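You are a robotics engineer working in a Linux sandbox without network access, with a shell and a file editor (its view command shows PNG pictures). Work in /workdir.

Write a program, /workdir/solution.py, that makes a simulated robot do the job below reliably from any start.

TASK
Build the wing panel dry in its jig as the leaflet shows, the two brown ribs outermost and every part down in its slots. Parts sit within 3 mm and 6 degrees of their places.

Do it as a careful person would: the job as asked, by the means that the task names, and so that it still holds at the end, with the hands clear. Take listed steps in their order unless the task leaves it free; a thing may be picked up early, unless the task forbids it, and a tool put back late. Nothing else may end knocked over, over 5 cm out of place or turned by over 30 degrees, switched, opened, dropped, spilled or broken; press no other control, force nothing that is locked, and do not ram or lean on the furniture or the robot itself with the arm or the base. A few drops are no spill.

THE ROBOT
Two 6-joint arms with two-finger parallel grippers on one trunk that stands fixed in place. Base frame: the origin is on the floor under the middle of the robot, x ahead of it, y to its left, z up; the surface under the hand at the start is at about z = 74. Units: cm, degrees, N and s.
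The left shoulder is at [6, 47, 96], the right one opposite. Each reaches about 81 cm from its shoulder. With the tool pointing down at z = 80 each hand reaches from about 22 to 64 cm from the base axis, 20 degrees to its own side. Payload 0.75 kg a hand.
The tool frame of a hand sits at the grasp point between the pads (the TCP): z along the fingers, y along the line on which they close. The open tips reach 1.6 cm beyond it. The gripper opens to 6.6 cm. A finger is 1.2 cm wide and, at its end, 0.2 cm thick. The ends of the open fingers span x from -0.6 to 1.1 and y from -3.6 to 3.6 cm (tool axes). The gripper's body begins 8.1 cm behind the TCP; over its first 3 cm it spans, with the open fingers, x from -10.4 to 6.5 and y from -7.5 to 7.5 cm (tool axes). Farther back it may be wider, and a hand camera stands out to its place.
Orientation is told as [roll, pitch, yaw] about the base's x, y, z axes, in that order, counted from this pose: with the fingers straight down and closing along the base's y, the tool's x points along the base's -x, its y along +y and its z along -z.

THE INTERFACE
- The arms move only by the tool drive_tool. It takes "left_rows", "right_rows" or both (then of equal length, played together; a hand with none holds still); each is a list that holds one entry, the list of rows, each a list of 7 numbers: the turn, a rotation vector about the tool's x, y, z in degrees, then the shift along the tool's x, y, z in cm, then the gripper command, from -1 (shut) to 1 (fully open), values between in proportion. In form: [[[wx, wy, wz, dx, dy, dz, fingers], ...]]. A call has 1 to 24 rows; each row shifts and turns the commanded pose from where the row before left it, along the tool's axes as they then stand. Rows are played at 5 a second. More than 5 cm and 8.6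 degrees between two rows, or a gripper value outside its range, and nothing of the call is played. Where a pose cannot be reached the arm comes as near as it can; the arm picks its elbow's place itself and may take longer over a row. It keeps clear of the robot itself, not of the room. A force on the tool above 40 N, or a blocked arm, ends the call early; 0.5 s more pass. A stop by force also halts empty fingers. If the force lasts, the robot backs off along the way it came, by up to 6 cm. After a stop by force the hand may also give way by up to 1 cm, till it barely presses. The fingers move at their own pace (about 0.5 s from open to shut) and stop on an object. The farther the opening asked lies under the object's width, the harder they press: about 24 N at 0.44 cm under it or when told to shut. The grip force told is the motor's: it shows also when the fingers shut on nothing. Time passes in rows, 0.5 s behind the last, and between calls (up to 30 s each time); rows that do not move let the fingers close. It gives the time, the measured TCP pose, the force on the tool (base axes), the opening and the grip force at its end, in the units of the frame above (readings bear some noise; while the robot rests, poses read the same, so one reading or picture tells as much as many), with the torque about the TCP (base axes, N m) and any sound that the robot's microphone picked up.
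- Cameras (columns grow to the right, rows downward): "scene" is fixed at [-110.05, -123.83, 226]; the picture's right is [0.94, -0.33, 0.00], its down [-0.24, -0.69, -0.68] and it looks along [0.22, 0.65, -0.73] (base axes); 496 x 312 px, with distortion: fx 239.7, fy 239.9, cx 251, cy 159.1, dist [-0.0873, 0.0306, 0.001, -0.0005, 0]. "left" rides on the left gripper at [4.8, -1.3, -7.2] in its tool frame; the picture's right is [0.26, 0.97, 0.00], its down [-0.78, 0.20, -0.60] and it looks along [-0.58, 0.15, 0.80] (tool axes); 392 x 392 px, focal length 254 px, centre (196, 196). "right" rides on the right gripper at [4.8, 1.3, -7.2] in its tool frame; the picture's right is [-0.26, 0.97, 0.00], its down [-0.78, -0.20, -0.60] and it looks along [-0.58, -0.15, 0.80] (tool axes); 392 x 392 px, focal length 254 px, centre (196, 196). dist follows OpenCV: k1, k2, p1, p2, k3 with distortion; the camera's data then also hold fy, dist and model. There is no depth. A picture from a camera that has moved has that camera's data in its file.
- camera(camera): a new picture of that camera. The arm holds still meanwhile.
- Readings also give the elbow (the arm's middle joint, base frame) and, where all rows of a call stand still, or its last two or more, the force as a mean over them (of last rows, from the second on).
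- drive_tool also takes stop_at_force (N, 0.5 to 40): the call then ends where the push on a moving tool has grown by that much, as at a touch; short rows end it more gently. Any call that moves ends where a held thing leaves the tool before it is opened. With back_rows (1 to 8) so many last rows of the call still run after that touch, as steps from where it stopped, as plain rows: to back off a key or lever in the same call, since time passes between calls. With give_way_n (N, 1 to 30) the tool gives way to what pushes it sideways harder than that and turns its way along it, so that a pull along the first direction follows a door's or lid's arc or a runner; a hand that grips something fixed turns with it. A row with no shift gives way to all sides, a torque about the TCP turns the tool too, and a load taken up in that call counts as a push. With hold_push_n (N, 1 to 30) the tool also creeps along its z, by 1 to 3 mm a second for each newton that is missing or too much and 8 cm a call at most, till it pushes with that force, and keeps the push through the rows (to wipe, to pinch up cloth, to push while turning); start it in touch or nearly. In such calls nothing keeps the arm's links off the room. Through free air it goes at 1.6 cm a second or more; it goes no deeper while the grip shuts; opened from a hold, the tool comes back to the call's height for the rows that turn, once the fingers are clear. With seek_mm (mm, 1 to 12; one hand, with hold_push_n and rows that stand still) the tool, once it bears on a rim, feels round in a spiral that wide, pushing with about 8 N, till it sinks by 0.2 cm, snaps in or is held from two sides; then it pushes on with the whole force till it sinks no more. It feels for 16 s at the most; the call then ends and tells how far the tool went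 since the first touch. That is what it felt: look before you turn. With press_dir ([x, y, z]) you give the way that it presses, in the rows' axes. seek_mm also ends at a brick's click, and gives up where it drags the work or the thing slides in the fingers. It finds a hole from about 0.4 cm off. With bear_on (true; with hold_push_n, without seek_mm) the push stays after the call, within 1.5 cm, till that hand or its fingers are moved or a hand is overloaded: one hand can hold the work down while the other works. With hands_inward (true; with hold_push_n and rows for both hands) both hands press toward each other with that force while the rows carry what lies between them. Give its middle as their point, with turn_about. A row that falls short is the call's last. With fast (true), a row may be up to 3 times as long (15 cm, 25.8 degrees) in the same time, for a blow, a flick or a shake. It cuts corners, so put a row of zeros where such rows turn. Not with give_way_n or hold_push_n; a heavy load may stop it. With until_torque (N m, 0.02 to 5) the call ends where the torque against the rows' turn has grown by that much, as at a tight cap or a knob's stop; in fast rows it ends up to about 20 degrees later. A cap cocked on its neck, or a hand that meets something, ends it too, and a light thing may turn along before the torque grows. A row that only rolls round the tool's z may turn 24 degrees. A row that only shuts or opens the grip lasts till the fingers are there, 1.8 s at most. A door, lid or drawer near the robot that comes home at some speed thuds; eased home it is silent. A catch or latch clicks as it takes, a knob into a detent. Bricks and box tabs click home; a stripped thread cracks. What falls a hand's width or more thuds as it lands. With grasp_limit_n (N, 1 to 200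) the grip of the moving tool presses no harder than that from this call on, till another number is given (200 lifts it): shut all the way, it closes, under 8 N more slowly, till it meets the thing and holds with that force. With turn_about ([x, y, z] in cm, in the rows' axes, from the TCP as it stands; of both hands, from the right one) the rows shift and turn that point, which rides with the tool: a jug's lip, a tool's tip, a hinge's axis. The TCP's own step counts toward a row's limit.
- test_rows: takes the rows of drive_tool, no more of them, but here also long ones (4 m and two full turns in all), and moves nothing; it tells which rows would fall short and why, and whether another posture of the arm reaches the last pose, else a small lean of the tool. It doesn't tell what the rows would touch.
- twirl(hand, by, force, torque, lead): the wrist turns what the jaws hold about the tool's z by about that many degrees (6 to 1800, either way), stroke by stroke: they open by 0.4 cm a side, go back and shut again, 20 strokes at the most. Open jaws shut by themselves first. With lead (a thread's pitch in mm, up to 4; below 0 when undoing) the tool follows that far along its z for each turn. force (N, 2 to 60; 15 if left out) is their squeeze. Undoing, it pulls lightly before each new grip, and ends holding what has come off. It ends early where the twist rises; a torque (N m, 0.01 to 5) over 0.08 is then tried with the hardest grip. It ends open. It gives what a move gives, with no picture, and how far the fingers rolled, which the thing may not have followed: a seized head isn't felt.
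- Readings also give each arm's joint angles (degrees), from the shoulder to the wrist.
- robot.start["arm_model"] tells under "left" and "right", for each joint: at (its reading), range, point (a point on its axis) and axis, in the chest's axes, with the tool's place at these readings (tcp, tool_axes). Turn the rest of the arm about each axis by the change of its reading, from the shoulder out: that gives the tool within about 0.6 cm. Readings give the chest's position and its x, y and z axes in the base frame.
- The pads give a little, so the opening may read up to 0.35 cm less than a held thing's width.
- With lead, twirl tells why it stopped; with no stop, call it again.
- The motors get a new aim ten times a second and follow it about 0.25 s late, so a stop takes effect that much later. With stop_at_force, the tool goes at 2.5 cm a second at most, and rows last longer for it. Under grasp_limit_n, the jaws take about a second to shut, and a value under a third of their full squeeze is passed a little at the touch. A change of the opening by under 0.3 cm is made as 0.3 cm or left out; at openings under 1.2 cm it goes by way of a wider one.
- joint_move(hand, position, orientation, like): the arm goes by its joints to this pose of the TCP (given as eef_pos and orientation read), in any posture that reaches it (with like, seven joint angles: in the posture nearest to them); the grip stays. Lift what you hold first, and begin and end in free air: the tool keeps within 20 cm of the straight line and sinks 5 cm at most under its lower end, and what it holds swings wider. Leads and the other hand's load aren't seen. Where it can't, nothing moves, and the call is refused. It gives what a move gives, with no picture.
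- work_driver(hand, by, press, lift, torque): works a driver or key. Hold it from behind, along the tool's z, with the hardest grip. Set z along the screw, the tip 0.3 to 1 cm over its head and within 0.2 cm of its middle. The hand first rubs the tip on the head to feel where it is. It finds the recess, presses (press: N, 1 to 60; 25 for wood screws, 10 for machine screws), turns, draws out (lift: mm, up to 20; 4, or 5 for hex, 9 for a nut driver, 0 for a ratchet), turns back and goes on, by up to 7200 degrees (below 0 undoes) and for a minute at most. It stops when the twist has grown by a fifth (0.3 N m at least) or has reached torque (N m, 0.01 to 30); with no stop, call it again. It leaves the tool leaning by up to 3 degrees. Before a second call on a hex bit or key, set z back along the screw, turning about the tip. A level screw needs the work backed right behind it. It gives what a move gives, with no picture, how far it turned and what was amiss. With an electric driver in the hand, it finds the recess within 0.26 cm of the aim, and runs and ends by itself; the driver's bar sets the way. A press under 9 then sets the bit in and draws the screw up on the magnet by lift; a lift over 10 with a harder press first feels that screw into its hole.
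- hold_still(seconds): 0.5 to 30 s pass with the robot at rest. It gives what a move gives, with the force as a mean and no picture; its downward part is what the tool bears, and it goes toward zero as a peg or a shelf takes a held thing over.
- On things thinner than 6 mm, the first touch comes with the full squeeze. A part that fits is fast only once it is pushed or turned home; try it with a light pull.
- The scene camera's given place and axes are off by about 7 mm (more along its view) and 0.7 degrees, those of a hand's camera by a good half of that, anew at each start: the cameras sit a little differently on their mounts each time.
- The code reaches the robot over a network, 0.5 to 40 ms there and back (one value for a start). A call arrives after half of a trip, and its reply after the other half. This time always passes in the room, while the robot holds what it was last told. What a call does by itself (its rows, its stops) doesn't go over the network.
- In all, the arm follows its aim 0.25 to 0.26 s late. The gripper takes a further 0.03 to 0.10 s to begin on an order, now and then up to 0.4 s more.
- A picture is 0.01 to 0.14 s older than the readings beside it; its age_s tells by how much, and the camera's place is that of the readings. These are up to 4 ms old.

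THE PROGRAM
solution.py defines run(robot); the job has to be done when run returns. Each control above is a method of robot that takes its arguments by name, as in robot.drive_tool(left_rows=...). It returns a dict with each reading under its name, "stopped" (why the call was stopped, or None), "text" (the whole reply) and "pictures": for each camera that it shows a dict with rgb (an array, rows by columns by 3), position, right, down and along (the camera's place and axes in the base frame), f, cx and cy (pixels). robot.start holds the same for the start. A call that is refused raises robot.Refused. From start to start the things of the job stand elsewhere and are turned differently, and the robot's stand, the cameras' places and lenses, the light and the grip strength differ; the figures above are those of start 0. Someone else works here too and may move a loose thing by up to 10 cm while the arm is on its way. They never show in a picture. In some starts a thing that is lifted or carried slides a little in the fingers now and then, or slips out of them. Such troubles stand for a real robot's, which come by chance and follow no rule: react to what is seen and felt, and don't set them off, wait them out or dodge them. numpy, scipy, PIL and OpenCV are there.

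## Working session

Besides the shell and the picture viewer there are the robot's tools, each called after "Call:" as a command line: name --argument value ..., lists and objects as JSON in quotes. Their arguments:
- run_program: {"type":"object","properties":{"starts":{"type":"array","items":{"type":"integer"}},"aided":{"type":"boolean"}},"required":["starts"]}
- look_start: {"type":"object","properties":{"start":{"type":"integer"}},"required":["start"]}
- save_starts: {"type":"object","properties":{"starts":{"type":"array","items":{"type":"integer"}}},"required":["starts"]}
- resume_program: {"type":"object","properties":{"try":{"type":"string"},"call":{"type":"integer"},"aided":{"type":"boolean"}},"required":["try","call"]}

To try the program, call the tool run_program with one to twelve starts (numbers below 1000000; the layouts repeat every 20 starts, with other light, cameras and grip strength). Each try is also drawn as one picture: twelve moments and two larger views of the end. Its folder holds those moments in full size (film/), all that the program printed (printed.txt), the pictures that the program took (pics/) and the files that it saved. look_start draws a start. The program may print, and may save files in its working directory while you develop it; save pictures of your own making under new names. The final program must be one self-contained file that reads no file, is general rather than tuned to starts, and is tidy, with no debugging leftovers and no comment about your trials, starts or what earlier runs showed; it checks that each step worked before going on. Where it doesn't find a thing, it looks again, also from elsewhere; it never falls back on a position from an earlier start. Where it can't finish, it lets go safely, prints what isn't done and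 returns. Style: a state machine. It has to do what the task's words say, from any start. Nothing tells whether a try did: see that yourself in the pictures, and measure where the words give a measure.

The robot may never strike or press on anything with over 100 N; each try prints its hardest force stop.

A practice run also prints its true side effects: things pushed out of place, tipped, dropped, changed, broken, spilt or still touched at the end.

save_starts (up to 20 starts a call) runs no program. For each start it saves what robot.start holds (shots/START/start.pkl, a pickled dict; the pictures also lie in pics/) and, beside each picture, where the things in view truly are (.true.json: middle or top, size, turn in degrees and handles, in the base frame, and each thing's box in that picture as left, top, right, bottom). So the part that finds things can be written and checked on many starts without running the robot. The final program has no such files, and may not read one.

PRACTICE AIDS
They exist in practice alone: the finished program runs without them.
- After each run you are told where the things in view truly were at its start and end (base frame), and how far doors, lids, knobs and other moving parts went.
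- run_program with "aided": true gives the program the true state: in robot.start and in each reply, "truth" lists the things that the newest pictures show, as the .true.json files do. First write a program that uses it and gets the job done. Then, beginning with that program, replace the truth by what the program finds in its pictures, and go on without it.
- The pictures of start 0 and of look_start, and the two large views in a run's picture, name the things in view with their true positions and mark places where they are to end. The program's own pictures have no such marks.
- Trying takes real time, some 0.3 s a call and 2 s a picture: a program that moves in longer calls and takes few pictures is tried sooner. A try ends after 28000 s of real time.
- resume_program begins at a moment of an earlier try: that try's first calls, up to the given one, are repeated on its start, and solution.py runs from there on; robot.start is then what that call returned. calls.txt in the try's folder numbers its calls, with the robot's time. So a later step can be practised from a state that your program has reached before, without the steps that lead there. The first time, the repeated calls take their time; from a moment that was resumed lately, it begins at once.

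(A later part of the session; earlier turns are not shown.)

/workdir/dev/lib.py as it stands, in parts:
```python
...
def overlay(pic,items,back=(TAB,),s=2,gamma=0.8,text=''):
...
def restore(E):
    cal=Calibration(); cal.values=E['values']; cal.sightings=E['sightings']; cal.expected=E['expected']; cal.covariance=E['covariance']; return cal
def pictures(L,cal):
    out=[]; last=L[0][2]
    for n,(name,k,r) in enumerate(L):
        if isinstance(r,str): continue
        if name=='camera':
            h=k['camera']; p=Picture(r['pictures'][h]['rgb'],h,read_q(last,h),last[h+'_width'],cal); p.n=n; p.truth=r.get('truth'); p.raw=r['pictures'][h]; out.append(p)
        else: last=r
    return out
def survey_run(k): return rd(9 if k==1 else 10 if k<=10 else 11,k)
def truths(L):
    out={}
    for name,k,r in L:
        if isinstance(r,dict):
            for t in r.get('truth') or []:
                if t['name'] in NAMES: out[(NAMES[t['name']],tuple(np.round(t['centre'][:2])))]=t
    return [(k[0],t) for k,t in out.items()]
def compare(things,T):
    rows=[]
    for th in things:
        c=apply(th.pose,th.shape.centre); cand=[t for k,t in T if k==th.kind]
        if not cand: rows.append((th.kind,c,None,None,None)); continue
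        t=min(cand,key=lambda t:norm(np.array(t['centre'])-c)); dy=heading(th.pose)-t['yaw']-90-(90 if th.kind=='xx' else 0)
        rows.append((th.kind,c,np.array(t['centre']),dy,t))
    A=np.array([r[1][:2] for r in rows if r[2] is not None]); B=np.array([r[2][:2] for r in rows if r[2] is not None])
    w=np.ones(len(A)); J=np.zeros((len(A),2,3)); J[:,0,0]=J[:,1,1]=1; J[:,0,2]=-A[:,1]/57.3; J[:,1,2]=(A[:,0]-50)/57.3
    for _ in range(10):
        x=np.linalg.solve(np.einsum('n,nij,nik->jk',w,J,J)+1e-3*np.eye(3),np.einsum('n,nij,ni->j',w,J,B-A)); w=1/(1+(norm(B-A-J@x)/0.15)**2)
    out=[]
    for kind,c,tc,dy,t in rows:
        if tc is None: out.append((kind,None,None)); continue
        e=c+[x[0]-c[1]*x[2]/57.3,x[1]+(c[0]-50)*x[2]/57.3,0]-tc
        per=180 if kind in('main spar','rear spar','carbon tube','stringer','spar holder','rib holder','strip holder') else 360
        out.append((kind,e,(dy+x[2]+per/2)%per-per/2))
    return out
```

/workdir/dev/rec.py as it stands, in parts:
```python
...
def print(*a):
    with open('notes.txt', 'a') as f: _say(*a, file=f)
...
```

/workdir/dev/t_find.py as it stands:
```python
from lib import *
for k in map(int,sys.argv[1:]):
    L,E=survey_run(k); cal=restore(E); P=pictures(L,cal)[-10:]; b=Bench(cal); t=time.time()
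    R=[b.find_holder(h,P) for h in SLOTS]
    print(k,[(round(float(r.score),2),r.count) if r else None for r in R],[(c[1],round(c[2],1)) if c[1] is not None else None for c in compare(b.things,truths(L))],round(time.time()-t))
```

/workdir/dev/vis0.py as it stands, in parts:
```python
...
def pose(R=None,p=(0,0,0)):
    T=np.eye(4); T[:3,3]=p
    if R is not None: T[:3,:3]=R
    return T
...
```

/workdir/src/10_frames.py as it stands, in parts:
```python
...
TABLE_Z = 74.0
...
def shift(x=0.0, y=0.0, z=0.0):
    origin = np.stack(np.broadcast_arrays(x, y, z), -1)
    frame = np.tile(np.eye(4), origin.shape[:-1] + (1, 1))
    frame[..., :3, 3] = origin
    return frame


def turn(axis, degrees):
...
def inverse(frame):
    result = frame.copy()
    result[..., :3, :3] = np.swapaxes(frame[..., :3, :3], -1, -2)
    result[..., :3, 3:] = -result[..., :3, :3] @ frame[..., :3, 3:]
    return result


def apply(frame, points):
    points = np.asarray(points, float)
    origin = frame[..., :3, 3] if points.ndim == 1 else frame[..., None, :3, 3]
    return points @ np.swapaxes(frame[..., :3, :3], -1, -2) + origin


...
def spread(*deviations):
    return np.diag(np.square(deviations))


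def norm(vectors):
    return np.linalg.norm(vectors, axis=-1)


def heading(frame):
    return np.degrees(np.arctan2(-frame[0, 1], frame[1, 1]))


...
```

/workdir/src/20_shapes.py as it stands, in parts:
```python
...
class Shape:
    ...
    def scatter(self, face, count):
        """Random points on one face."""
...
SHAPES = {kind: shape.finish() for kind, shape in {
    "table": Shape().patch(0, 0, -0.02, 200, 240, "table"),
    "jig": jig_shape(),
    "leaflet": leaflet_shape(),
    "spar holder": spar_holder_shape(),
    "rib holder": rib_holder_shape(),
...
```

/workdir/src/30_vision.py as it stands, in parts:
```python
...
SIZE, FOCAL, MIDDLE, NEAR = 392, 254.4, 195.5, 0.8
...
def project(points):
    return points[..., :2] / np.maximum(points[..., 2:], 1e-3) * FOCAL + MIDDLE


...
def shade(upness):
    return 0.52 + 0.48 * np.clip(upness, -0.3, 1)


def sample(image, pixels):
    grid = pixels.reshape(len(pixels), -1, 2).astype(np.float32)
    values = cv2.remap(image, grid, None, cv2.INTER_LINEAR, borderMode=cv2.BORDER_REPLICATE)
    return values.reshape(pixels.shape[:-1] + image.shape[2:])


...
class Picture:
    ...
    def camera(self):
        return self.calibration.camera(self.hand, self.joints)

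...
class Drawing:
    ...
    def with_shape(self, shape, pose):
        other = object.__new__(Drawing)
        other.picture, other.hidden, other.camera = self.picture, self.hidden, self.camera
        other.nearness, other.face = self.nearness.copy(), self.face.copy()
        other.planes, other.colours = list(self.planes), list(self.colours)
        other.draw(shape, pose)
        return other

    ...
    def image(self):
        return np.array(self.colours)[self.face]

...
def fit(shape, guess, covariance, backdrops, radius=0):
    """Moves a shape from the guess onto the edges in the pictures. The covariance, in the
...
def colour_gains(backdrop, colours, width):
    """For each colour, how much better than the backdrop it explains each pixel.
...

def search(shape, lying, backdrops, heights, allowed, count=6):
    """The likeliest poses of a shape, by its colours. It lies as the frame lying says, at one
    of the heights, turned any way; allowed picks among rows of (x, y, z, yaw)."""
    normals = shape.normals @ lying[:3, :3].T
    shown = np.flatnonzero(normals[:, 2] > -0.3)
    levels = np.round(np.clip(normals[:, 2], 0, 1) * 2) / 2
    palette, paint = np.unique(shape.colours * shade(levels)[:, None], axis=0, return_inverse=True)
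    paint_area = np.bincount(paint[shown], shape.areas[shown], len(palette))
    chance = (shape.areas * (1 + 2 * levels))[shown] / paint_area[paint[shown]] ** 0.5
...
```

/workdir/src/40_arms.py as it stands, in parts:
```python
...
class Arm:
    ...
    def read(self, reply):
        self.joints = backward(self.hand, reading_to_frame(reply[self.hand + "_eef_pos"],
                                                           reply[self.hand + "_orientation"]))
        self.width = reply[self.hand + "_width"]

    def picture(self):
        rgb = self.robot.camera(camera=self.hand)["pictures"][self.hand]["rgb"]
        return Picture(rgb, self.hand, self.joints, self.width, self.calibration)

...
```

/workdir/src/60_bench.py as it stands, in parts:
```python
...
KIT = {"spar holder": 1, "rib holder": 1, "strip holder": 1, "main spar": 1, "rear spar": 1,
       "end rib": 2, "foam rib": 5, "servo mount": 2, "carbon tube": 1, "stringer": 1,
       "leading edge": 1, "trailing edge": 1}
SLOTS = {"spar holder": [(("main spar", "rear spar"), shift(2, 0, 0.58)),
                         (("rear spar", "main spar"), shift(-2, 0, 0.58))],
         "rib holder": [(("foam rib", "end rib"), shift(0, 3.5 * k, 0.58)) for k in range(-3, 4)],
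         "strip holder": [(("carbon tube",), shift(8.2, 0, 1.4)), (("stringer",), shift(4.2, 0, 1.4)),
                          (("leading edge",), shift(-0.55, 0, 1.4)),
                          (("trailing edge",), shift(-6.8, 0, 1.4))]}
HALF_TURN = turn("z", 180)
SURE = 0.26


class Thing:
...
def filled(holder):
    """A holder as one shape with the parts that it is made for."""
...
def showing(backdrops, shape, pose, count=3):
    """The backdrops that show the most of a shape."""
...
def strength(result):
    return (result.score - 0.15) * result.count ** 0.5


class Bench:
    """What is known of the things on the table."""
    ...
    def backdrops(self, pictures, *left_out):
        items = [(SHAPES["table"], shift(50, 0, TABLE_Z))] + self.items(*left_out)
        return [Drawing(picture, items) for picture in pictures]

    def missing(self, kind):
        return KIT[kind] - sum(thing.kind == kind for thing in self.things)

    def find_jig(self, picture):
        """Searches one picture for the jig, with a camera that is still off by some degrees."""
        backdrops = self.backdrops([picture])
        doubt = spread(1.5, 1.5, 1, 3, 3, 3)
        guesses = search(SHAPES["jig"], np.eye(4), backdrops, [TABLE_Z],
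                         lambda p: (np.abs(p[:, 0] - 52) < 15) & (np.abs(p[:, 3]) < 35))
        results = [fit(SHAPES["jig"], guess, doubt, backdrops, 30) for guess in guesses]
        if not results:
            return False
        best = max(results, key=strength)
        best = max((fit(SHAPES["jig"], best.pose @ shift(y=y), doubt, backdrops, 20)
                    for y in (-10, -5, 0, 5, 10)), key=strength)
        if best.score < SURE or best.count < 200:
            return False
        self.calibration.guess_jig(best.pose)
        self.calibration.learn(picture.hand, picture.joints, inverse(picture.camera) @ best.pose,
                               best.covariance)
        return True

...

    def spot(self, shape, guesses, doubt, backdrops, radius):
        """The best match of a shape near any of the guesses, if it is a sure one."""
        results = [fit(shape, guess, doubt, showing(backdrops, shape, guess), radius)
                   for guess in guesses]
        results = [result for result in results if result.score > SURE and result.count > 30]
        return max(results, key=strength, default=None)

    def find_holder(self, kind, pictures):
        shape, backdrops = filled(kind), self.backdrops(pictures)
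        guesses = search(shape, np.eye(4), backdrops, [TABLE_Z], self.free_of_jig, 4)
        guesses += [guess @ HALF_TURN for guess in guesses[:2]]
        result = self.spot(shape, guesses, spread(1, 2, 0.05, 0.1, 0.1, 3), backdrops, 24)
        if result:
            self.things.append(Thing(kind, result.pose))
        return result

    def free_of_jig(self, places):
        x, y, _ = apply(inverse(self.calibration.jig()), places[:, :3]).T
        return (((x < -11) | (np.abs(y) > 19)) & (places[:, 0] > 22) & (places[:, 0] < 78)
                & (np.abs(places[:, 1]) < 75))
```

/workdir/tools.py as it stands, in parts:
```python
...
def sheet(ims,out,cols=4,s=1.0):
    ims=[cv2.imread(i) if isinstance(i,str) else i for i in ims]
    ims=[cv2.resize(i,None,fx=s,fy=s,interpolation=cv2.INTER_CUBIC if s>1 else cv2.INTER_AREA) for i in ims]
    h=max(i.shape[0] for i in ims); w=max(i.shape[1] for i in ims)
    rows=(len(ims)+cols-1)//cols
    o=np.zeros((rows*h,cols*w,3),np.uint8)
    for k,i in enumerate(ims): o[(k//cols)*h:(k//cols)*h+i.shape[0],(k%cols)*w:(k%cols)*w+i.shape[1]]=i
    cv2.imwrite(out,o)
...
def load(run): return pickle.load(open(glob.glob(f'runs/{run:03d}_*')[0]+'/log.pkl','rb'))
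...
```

```bash
cd /workdir && python3 - <<'E'
p='src/30_vision.py'; s=open(p).read()
a=s.index('def search(')
s=s[:a]+'''def surface_spots(shape, lying, count=120):
    """Points spread over the faces that show from above, with their normals and colours."""
    normals = shape.normals @ lying[:3, :3].T
    levels = np.round(np.clip(normals[:, 2], 0, 1) * 2) / 2
    palette, paint = np.unique(shape.colours * shade(levels)[:, None], axis=0, return_inverse=True)
    areas = shape.areas * (normals[:, 2] > -0.3)
    chance = areas * (1 + 2 * levels) / (np.bincount(paint, areas)[paint] + 1) ** 0.5
    drawn = np.searchsorted(np.cumsum(chance) / chance.sum(), (np.arange(count) + 0.5) / count)
    spots = [(point, face) for face, number in zip(*np.unique(drawn, return_counts=True))
             for point in shape.scatter(face, number)]
    faces = [face for _, face in spots]
    used, paint = np.unique(paint[faces], return_inverse=True)
    return apply(lying, [point for point, _ in spots]), normals[faces], paint, palette[used]


class GainMaps:
    """How well the pictures bear out a colour at each cell of a level plane."""

    CELL, LEVEL, SIDES = 0.33, 0.4, 8

    def __init__(self, backdrops, palette, width, corner, cells):
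        self.backdrops, self.corner, self.cells = backdrops, corner, cells
        self.gains = [colour_gains(b, palette, int(min(width * FOCAL / (b.camera[2, 3] - TABLE_Z), 301)))
                      for b in backdrops]
        self.planes, self.maps = {}, {}

    def plane(self, level):
        """For each picture: the gains at that level, and the directions toward its camera."""
        if level not in self.planes:
            x, y = np.meshgrid(*(self.corner[k] + self.CELL * np.arange(self.cells[k]) for k in (0, 1)),
                               indexing="ij")
            points = np.stack([x, y, np.full_like(x, TABLE_Z + level * self.LEVEL)], -1)
            views, cover = [], 0.7
            for backdrop, gains in zip(self.backdrops, self.gains):
                seen = apply(inverse(backdrop.camera), points).astype(np.float32)
                pixels = project(seen)
                free = ((np.abs(pixels - MIDDLE) < MIDDLE).all(-1) & (seen[..., 2] > NEAR)
                        & (sample(backdrop.nearness, pixels) * (seen[..., 2] - 0.6) < 1))
                toward = (backdrop.camera[:3, 3] - points) * (free / norm(seen))[..., None]
                cover += toward[..., 2] * sample(np.float32(~backdrop.hidden), pixels)
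                views.append(([sample(gain, pixels) for gain in gains], toward))
            self.planes[level] = [(gains, np.float32(toward / cover[..., None]))
                                  for gains, toward in views]
        return self.planes[level]

    def of(self, colour, height, normal):
        side = round(np.arctan2(normal[1], normal[0]) * self.SIDES / 2 / np.pi) % self.SIDES
        key = colour, round((height - TABLE_Z) / self.LEVEL), side if normal[2] < 0.5 else None
        if key not in self.maps:
            facing = [0, 0, 1] if key[2] is None else turn("z", 360 * side / self.SIDES)[:3, 0]
            self.maps[key] = sum(gains[colour] * np.maximum(toward @ np.float32(facing), 0)
                                 for gains, toward in self.plane(key[1]))
        return self.maps[key]


def search(shape, lying, backdrops, heights, area, count=6, width=9.0):
    """The likeliest poses of a shape by its colours, out of all places in the area (two corners)
    and all headings. It lies as the frame lying says, at one of the heights."""
    points, normals, paint, palette = surface_spots(shape, lying)
    reach, cell = norm(points[:, :2]).max(), GainMaps.CELL
    corner, border = np.array(area[0], float), int(reach / cell) + 2
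    cells = np.ceil((area[1] - corner) / cell).astype(int)
    maps = GainMaps(backdrops, palette, width, corner - border * cell, cells + 2 * border)
    scores, places = [], []
    for yaw in np.linspace(0, 360, 2 * int(reach * 4.5), endpoint=False):
        turned = turn("z", yaw)
        steps = np.round(apply(turned, points)[:, :2] / cell).astype(int) + border
        for height in heights:
            total = np.zeros(cells, np.float32)
            for (i, j), z, normal, colour in zip(steps, points[:, 2], apply(turned, normals), paint):
                total += maps.of(colour, height + z, normal)[i:i + cells[0], j:j + cells[1]]
            i, j = np.nonzero((total >= cv2.dilate(total, np.ones((7, 7)))) & (total > 0))
            best = np.argsort(-total[i, j])[:count]
            scores += list(total[i, j][best])
            places += [shift(*(corner + cell * np.array([i[k], j[k]])), height) @ turned @ lying
                       for k in best]
    kept = []
    for k in np.argsort(scores)[::-1]:
        ends = apply(places[k], [shape.low, shape.high])
        if all(norm(ends - apply(other, [shape.low, shape.high])).max() > 1.6 for other in kept):
            kept.append(places[k])
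        if len(kept) == count:
            break
    return kept


'''
open(p,'w').write(s)
p='src/60_bench.py'; s=open(p).read()
s=s.replace('''        guesses = search(SHAPES["jig"], np.eye(4), backdrops, [TABLE_Z],
                         lambda p: (np.abs(p[:, 0] - 52) < 15) & (np.abs(p[:, 3]) < 35))
''','''        guesses = search(SHAPES["jig"], np.eye(4), backdrops, [TABLE_Z], ((38, -40), (68, 30)), 16, 36)
        guesses = [guess for guess in guesses if abs(heading(guess)) < 45][:6]
''')
s=s.replace("self.free_of_jig, 4)","WORK_AREA, 4)")
s=s[:s.index("\n    def free_of_jig")]
s=s.replace("SURE = 0.26","SURE = 0.26\nWORK_AREA = (24, -72), (74, 60)")
open(p,'w').write(s)
p='dev/lib.py'; s=open(p).read()
s=s.replace("(90 if th.kind=='xx' else 0)","(90 if th.kind=='strip holder' else 0)*0")
s=s.replace("    w=np.ones(len(A));","    if not len(A): return []\n    w=np.ones(len(A));")
s=s.replace("per=180 if","per=90 if kind=='strip holder' else 180 if")
open(p,'w').write(s)
E
cat > dev/par <<'E'
#!/bin/sh
# dev/par script [starts...]: two processes
s=$1; shift; cd /workdir
[ $# -eq 0 ] && set -- 0 1 2 3 4 5 6 7 8 9 10 11 12 13 14 15 16 17 18 19
a=""; b=""; i=0; for k in "$@"; do if [ $((i%2)) -eq 0 ]; then a="$a $k"; else b="$b $k"; fi; i=$((i+1)); done
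export OMP_NUM_THREADS=1 OPENBLAS_NUM_THREADS=1
python3 -u $s $a > tmp/o1 2>&1 & python3 -u $s $b > tmp/o2 2>&1; wait; cat tmp/o1 tmp/o2 | sed 's/array//g; s/np.float64//g; s/np.int64//g'
E
chmod +x dev/par; dev/par dev/t_find.py 0 1 3 6 11 12 13 14
```

```text
0 [(0.54, 1221), (0.44, 2057), (0.48, 1621)] [(([-0.03, -0.05,  0.16]), (0.3)), (([ 0.02,  0.02, -0.02]), (-0.0)), (([ 0.  ,  0.02, -0.08]), (0.0))] 25
3 [(0.46, 1304), (0.47, 2072), (0.38, 1338)] [(([-0.07,  0.02,  0.07]), (0.3)), (([ 0.03,  0.02, -0.04]), (0.1)), (([ 0.03, -0.04, -0.02]), (0.4))] 30
11 [(0.47, 1421), (0.4, 2310), (0.44, 1538)] [(([-0.01,  0.02,  0.03]), (-0.3)), (([0.01, 0.03, 0.  ]), (0.2)), (([-0.  , -0.05,  0.01]), (-0.4))] 23
13 [(0.5, 1525), (0.45, 1810), (0.37, 1689)] [(([-0.  ,  0.04,  0.07]), (-0.3)), (([-0.  ,  0.03, -0.03]), (0.4)), (([ 0.  , -0.08,  0.04]), (-0.5))] 23
1 [(0.53, 1569), (0.35, 2332), (0.38, 1486)] [(([-0.02, -0.1 ,  0.08]), (0.1)), (([ 0.05,  0.12, -0.08]), (0.5)), (([-0.02,  0.  ,  0.04]), (-0.0))] 29
6 [(0.27, 1383), None, (0.44, 1354)] [(([-0.  ,  0.01,  0.09]), (0.0)), (([ 0.  , -0.01, -0.06]), (0.2))] 29
12 [(0.51, 1034), (0.31, 2319), (0.47, 1266)] [(([ 0.06, -0.02, -0.08]), (-0.1)), (([-0.04,  0.13,  0.08]), (-0.4)), (([-0.04, -0.06, -0.14]), (0.4))] 29
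14 [(0.31, 1458), (0.41, 2353), (0.46, 1364)] [(([-0.  ,  0.05,  0.02]), (-0.4)), (([-0.02,  0.02,  0.  ]), (0.3)), (([ 0.03, -0.1 , -0.05]), (-0.4))] 22
```

```bash
cd /workdir && python3 - <<'E'
import sys; sys.path.insert(0,'dev')
from lib import *
ims=[]
for k in (6,12):
    L,E=survey_run(k); cal=restore(E); P=pictures(L,cal)[-10:]; b=Bench(cal); sh=filled('rib holder'); B=b.backdrops(P)
    G=search(sh,np.eye(4),B,[74],WORK_AREA,4)
    for g in G:
        f=fit(sh,g,spread(1,2,.05,.1,.1,3),showing(B,sh,g),24); print(k,g[:3,3],round(heading(g)),f.pose[:3,3],round(f.score,2),f.count)
    f=fit(sh,G[0],spread(1,2,.05,.1,.1,3),showing(B,sh,G[0]),24)
    for d in showing(B,sh,G[0])[:2]:
        ims.append(overlay(d.picture,[(sh,f.pose)],s=1.6)); ims.append(cv2.resize(np.uint8(np.clip(d.with_shape(sh,f.pose).image(),0,255))[:,:,::-1],None,fx=1.6,fy=1.6))
        ims.append(cv2.resize(np.uint8(d.picture.rgb)[:,:,::-1],None,fx=1.6,fy=1.6))
sheet(ims[:3]+ims[6:9],'tmp/a.png',3)
E
```

```text
6 [57.66 15.12 74.  ] 3 [57.49 15.   73.94] 0.44 2234
6 [60.63 41.52 74.  ] -90 [61.73 39.97 73.97] 0.03 1989
6 [58.32 41.52 74.  ] -90 [61.71 39.92 73.96] 0.02 1976
6 [59.97 42.51 74.  ] -84 [59.91 39.84 73.97] 0.02 2086
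12 [51.72 32.61 74.  ] -3 [51.72 32.45 74.06] 0.31 2323
12 [51.39 32.28 74.  ] 180 [51.72 32.45 74.04] 0.23 2386
12 [51.06 32.28 74.  ] -9 [51.73 32.45 74.06] 0.31 2316
12 [52.05 32.61 74.  ] 3 [51.72 32.45 74.06] 0.31 2325
```

View /workdir/tmp/a.png

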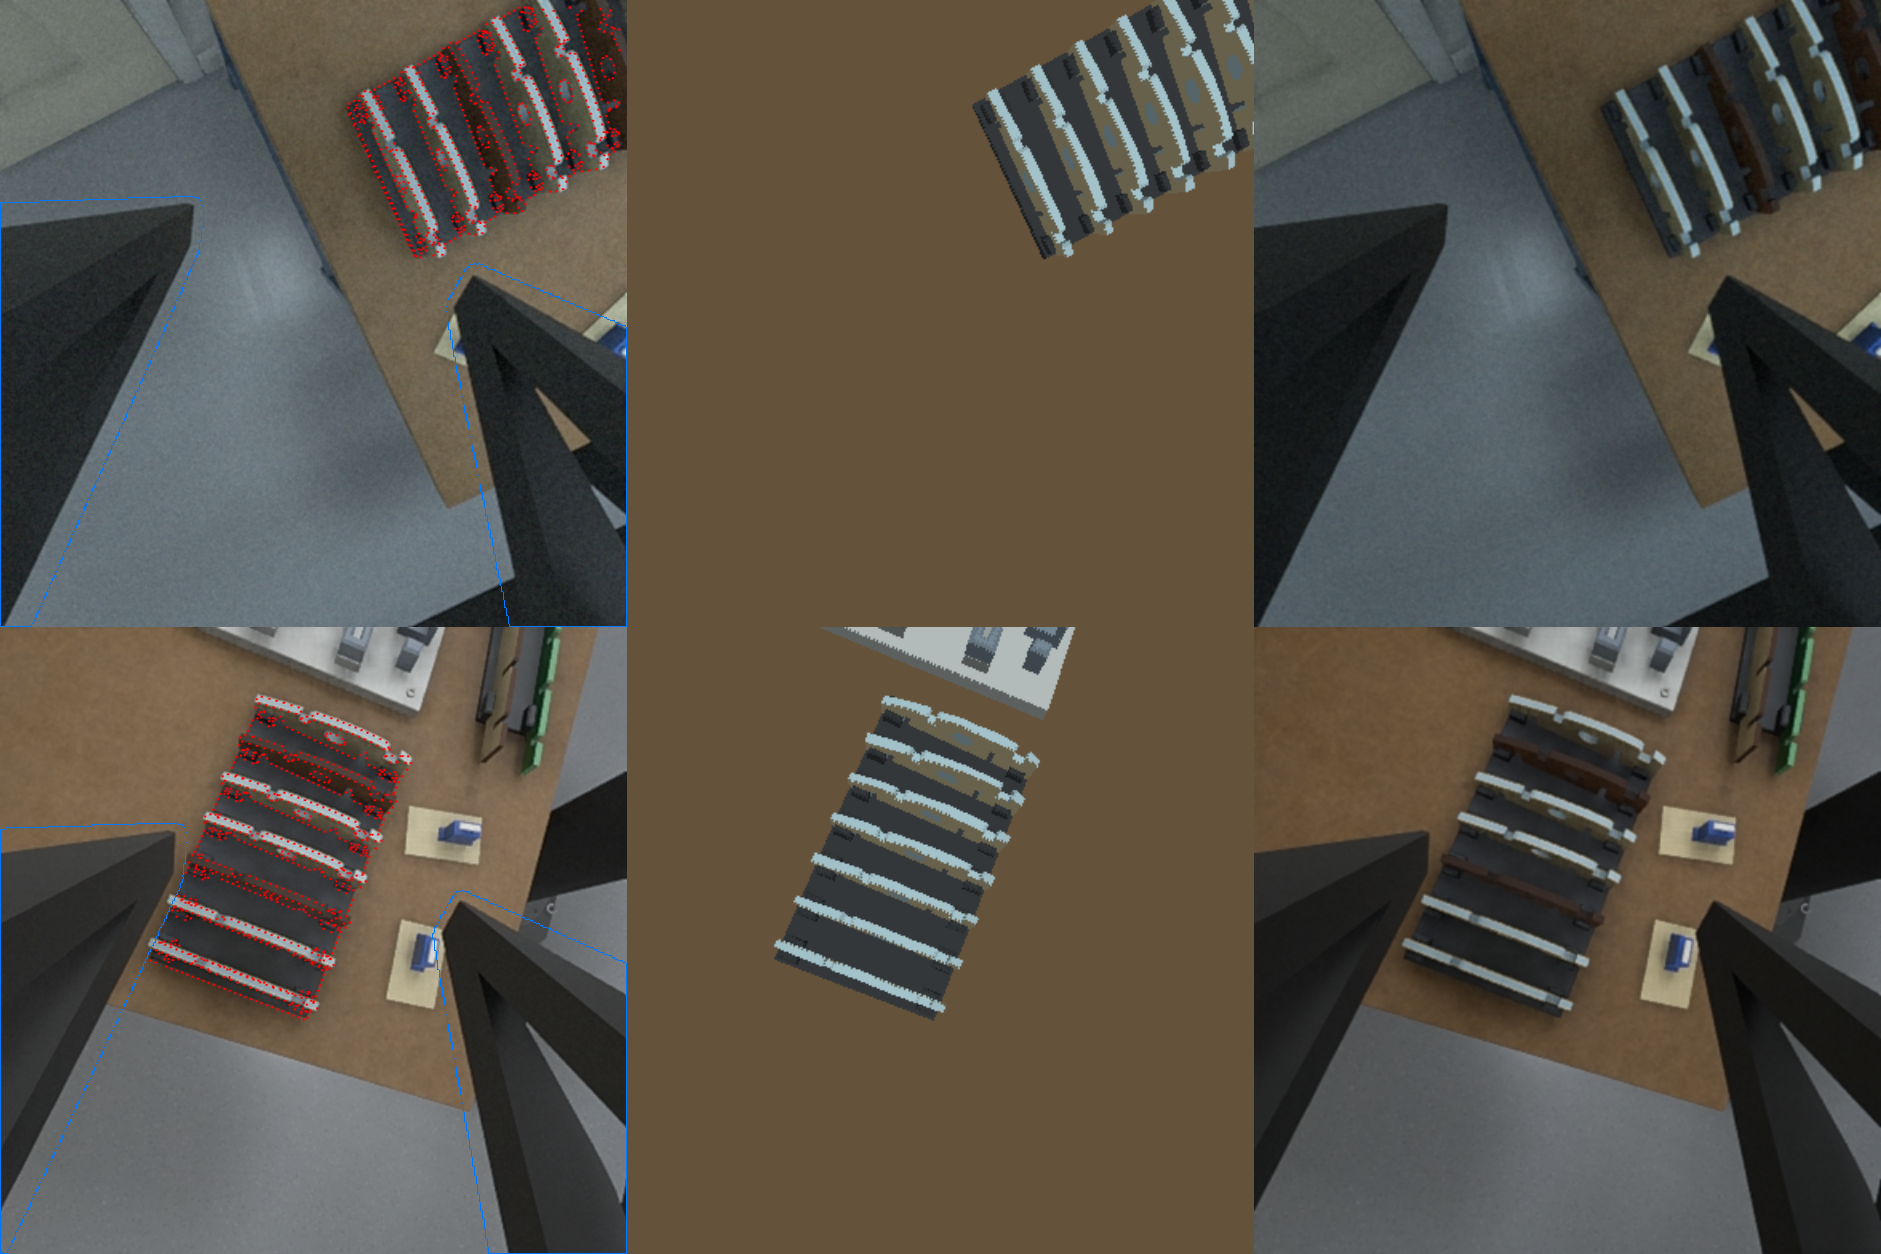

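```bash
cd /workdir && python3 - <<'E'
p='src/60_bench.py'; s=open(p).read()
a=s.index('    def spot(')
s=s[:a]+'''    def spot(self, shape, guesses, doubt, backdrops, radius):
        """The best match of a shape near any of the guesses, if it is a sure one."""
        results = [fit(shape, guess, doubt, showing(backdrops, shape, guess), radius)
                   for guess in guesses]
        self.last = results
        results = [result for result in results if result.score > SURE and result.count > 30]
        return max(results, key=strength, default=None)

    def find_holder(self, kind, pictures):
        shape, backdrops = filled(kind), self.backdrops(pictures)
        guesses = search(shape, np.eye(4), backdrops, [TABLE_Z], WORK_AREA, 4)
        result = self.spot(shape, guesses, spread(0.4, 0.6, 0.05, 0.1, 0.1, 2), backdrops, 12)
        if result:
            self.things.append(Thing(kind, result.pose))
            for kinds, slot in SLOTS[kind]:
                self.things.append(Thing(kinds[0], result.pose @ slot))
            for (kinds, _), thing in zip(SLOTS[kind], self.things[-len(SLOTS[kind]):]):
                self.check_slot(thing, kinds, pictures)
        return result

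    def check_slot(self, thing, kinds, pictures):
        """Finds out which part, if any, stands where a holder is meant to have one."""
        backdrops = showing(self.backdrops(pictures, thing), thing.shape, thing.pose)
        doubt = spread(0.1, 0.1, 0.05, 0.3, 0.3, 0.3)
        found = [(self.spot(SHAPES[kind], [thing.pose, thing.pose @ HALF_TURN], doubt, backdrops, 0), kind)
                 for kind in kinds]
        found = [(result, kind) for result, kind in found if result]
        self.things.remove(thing)
        if found:
            result, kind = max(found, key=lambda pair: strength(pair[0]))
            self.things.append(Thing(kind, result.pose))
            self.things[-1].score = result.score

    def find_part(self, kind, pictures, area=WORK_AREA):
        """Searches for one more part of a kind, wherever it stands."""
        shape, backdrops = SHAPES[kind], self.backdrops(pictures)
        guesses = search(shape, np.eye(4), backdrops, TABLE_Z + np.array([0, 0.6, 1.4]), area, 6, 6.0)
        result = self.spot(shape, guesses, spread(0.4, 0.8, 0.4, 2, 8, 2), backdrops, 12)
        if result:
            self.things.append(Thing(kind, result.pose))
            self.things[-1].score = result.score
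        return result
'''
open(p,'w').write(s)
E
cat > dev/t_find.py <<'E'
from lib import *
for k in map(int,sys.argv[1:]):
    L,E=survey_run(k); cal=restore(E); P=pictures(L,cal)[-10:]; b=Bench(cal); t=time.time()
    R=[b.find_holder(h,P) for h in SLOTS]; n=len(b.things)
    for kind in KIT:
        if kind not in SLOTS:
            for _ in range(b.missing(kind)): b.find_part(kind,P)
    out=[]
    for j,(th,c) in enumerate(zip(b.things,compare(b.things,truths(L)))):
        bad=c[1] is None or abs(c[1]).max()>0.2 or abs(c[2])>1.2; sc=getattr(th,'score',1)
        if bad or j>=n or sc<0.36: out.append(f"{'BAD ' if bad else ''}{'*' if j>=n else ''}{th.kind[:7]} {sc:.2f}"+(f' {c[1]} {c[2]:.1f}' if bad and c[1] is not None else ''))
    print(k,[round(float(r.score),2) if r else None for r in R],'; '.join(out),{kk:b.missing(kk) for kk in KIT if b.missing(kk)},round(time.time()-t))
    pickle.dump([(th.kind,th.pose) for th in b.things],open(f'tmp/things{k}.pkl','wb'))
E
timeout 570 dev/par dev/t_find.py
```

```text
0 [0.54, 0.44, 0.49] *trailin 0.84 {'servo mount': 2} 48
2 [0.47, 0.41, 0.4] BAD strip h 1.00 [-0.07 -0.28 -0.07] -0.4; BAD stringe 0.40 [-0.05 -0.28 -0.11] -0.4; *servo m 0.65; *trailin 0.80 {'servo mount': 1} 45
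4 [0.44, 0.43, 0.39] BAD trailin 0.31 [-8.73 -0.52 -0.12] 1.1; *servo m 0.71; *servo m 0.72 {} 35
6 [0.27, None, 0.44] *rear sp 0.72; *end rib 0.35; *end rib 0.33; *foam ri 0.36; *foam ri 0.36; *foam ri 0.38; *foam ri 0.37; *foam ri 0.37; *servo m 0.72; *trailin 0.86 {'rib holder': 1, 'servo mount': 1} 69
8 [0.49, 0.47, 0.4] leading 0.34; *servo m 0.71; *servo m 0.71; *trailin 0.68 {} 58
10 [0.5, 0.45, 0.38] leading 0.31; *trailin 0.67 {'servo mount': 2} 56
12 [0.53, 0.31, 0.47] BAD *servo m 0.39 [-0.01  0.01 -0.02] 179.8; *servo m 0.48; *trailin 0.78 {} 54
14 [0.32, 0.41, 0.46] *rear sp 0.74; *trailin 0.70 {'servo mount': 2} 55
16 [0.55, 0.44, 0.44] *trailin 0.76 {'servo mount': 2} 52
18 [0.55, 0.44, 0.42] BAD *trailin 0.65 [ 0.04  0.06 -0.15] -179.9 {'servo mount': 2} 57
1 [0.53, 0.35, 0.38] *servo m 0.77; *servo m 0.70; *leading 0.76 {} 50
3 [0.46, 0.47, 0.39] leading 0.31; *servo m 0.72; *trailin 0.71 {'servo mount': 1} 36
5 [0.56, 0.37, 0.45] leading 0.30; *trailin 0.62 {'servo mount': 2} 38
7 [0.52, 0.45, 0.39] *servo m 0.73; *servo m 0.73; *leading 0.69 {} 36
9 [None, 0.43, 0.39] end rib 0.36; leading 0.32; BAD *main sp 0.32 [ 0.28 -0.15 -0.06] -0.4; *rear sp 0.56; *servo m 0.78; *servo m 0.71 {'spar holder': 1} 47
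11 [0.47, 0.4, 0.45] *trailin 0.75 {'servo mount': 2} 50
13 [0.49, 0.45, 0.37] *leading 0.65; *trailin 0.74 {'servo mount': 2} 62
15 [0.41, 0.44, 0.43] BAD spar ho 1.00 [ 0.76 -4.99  0.08] -0.1; BAD main sp 0.45 [ 0.84 -5.08  0.07] -0.2; BAD rear sp 0.50 [ 0.8  -4.99  0.04] -0.1; *servo m 0.74; *trailin 0.80 {'servo mount': 1} 48
17 [0.48, 0.43, 0.39] *servo m 0.63; *servo m 0.64; *leading 0.71 {} 45
19 [0.52, 0.46, 0.43] *trailin 0.74 {'servo mount': 2} 37
```

```bash
cd /workdir && python3 - <<'E'
import sys; sys.path.insert(0,'dev')
from lib import *
L,E=survey_run(0); cal=restore(E); P=pictures(L,cal)[-10:]; b=Bench(cal); b.things=[Thing(*x) for x in pickle.load(open('tmp/things0.pkl','rb'))]
B=b.backdrops(P); sh=SHAPES['servo mount']; pts,nr,paint,pal=surface_spots(sh,np.eye(4)); print(pal,np.bincount(paint))
ims=[]
for d in B[3:]:
    g=colour_gains(d,pal,45); ims.append(np.uint8(d.picture.rgb[:,:,::-1]))
    for c in (np.bincount(paint).argmax(),1): ims.append(cv2.cvtColor(np.uint8(np.clip(128+127*g[c],0,255)),cv2.COLOR_GRAY2BGR))
sheet(ims,'tmp/a.png',6,0.7)
for g in search(sh,np.eye(4),B,74+np.array([0,.6,1.4]),WORK_AREA,6,6.): print(g[:3,3],round(heading(g)))
E
```

```text
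[[ 27.04  43.68  78.  ]
 [ 52.    84.   150.  ]
 [108.16 105.04  85.8 ]
 [114.4  117.52 115.96]
 [208.   202.   165.  ]
 [220.   226.   223.  ]] [15 27  8  2 60  8]
[40.17 25.02 74.  ] 85
[44.13 46.8  74.  ] 64
[40.17 24.69 74.  ] -95
[39.84 25.02 74.  ] -116
[40.17 25.02 74.  ] -138
[40.5  24.69 74.  ] 53
```

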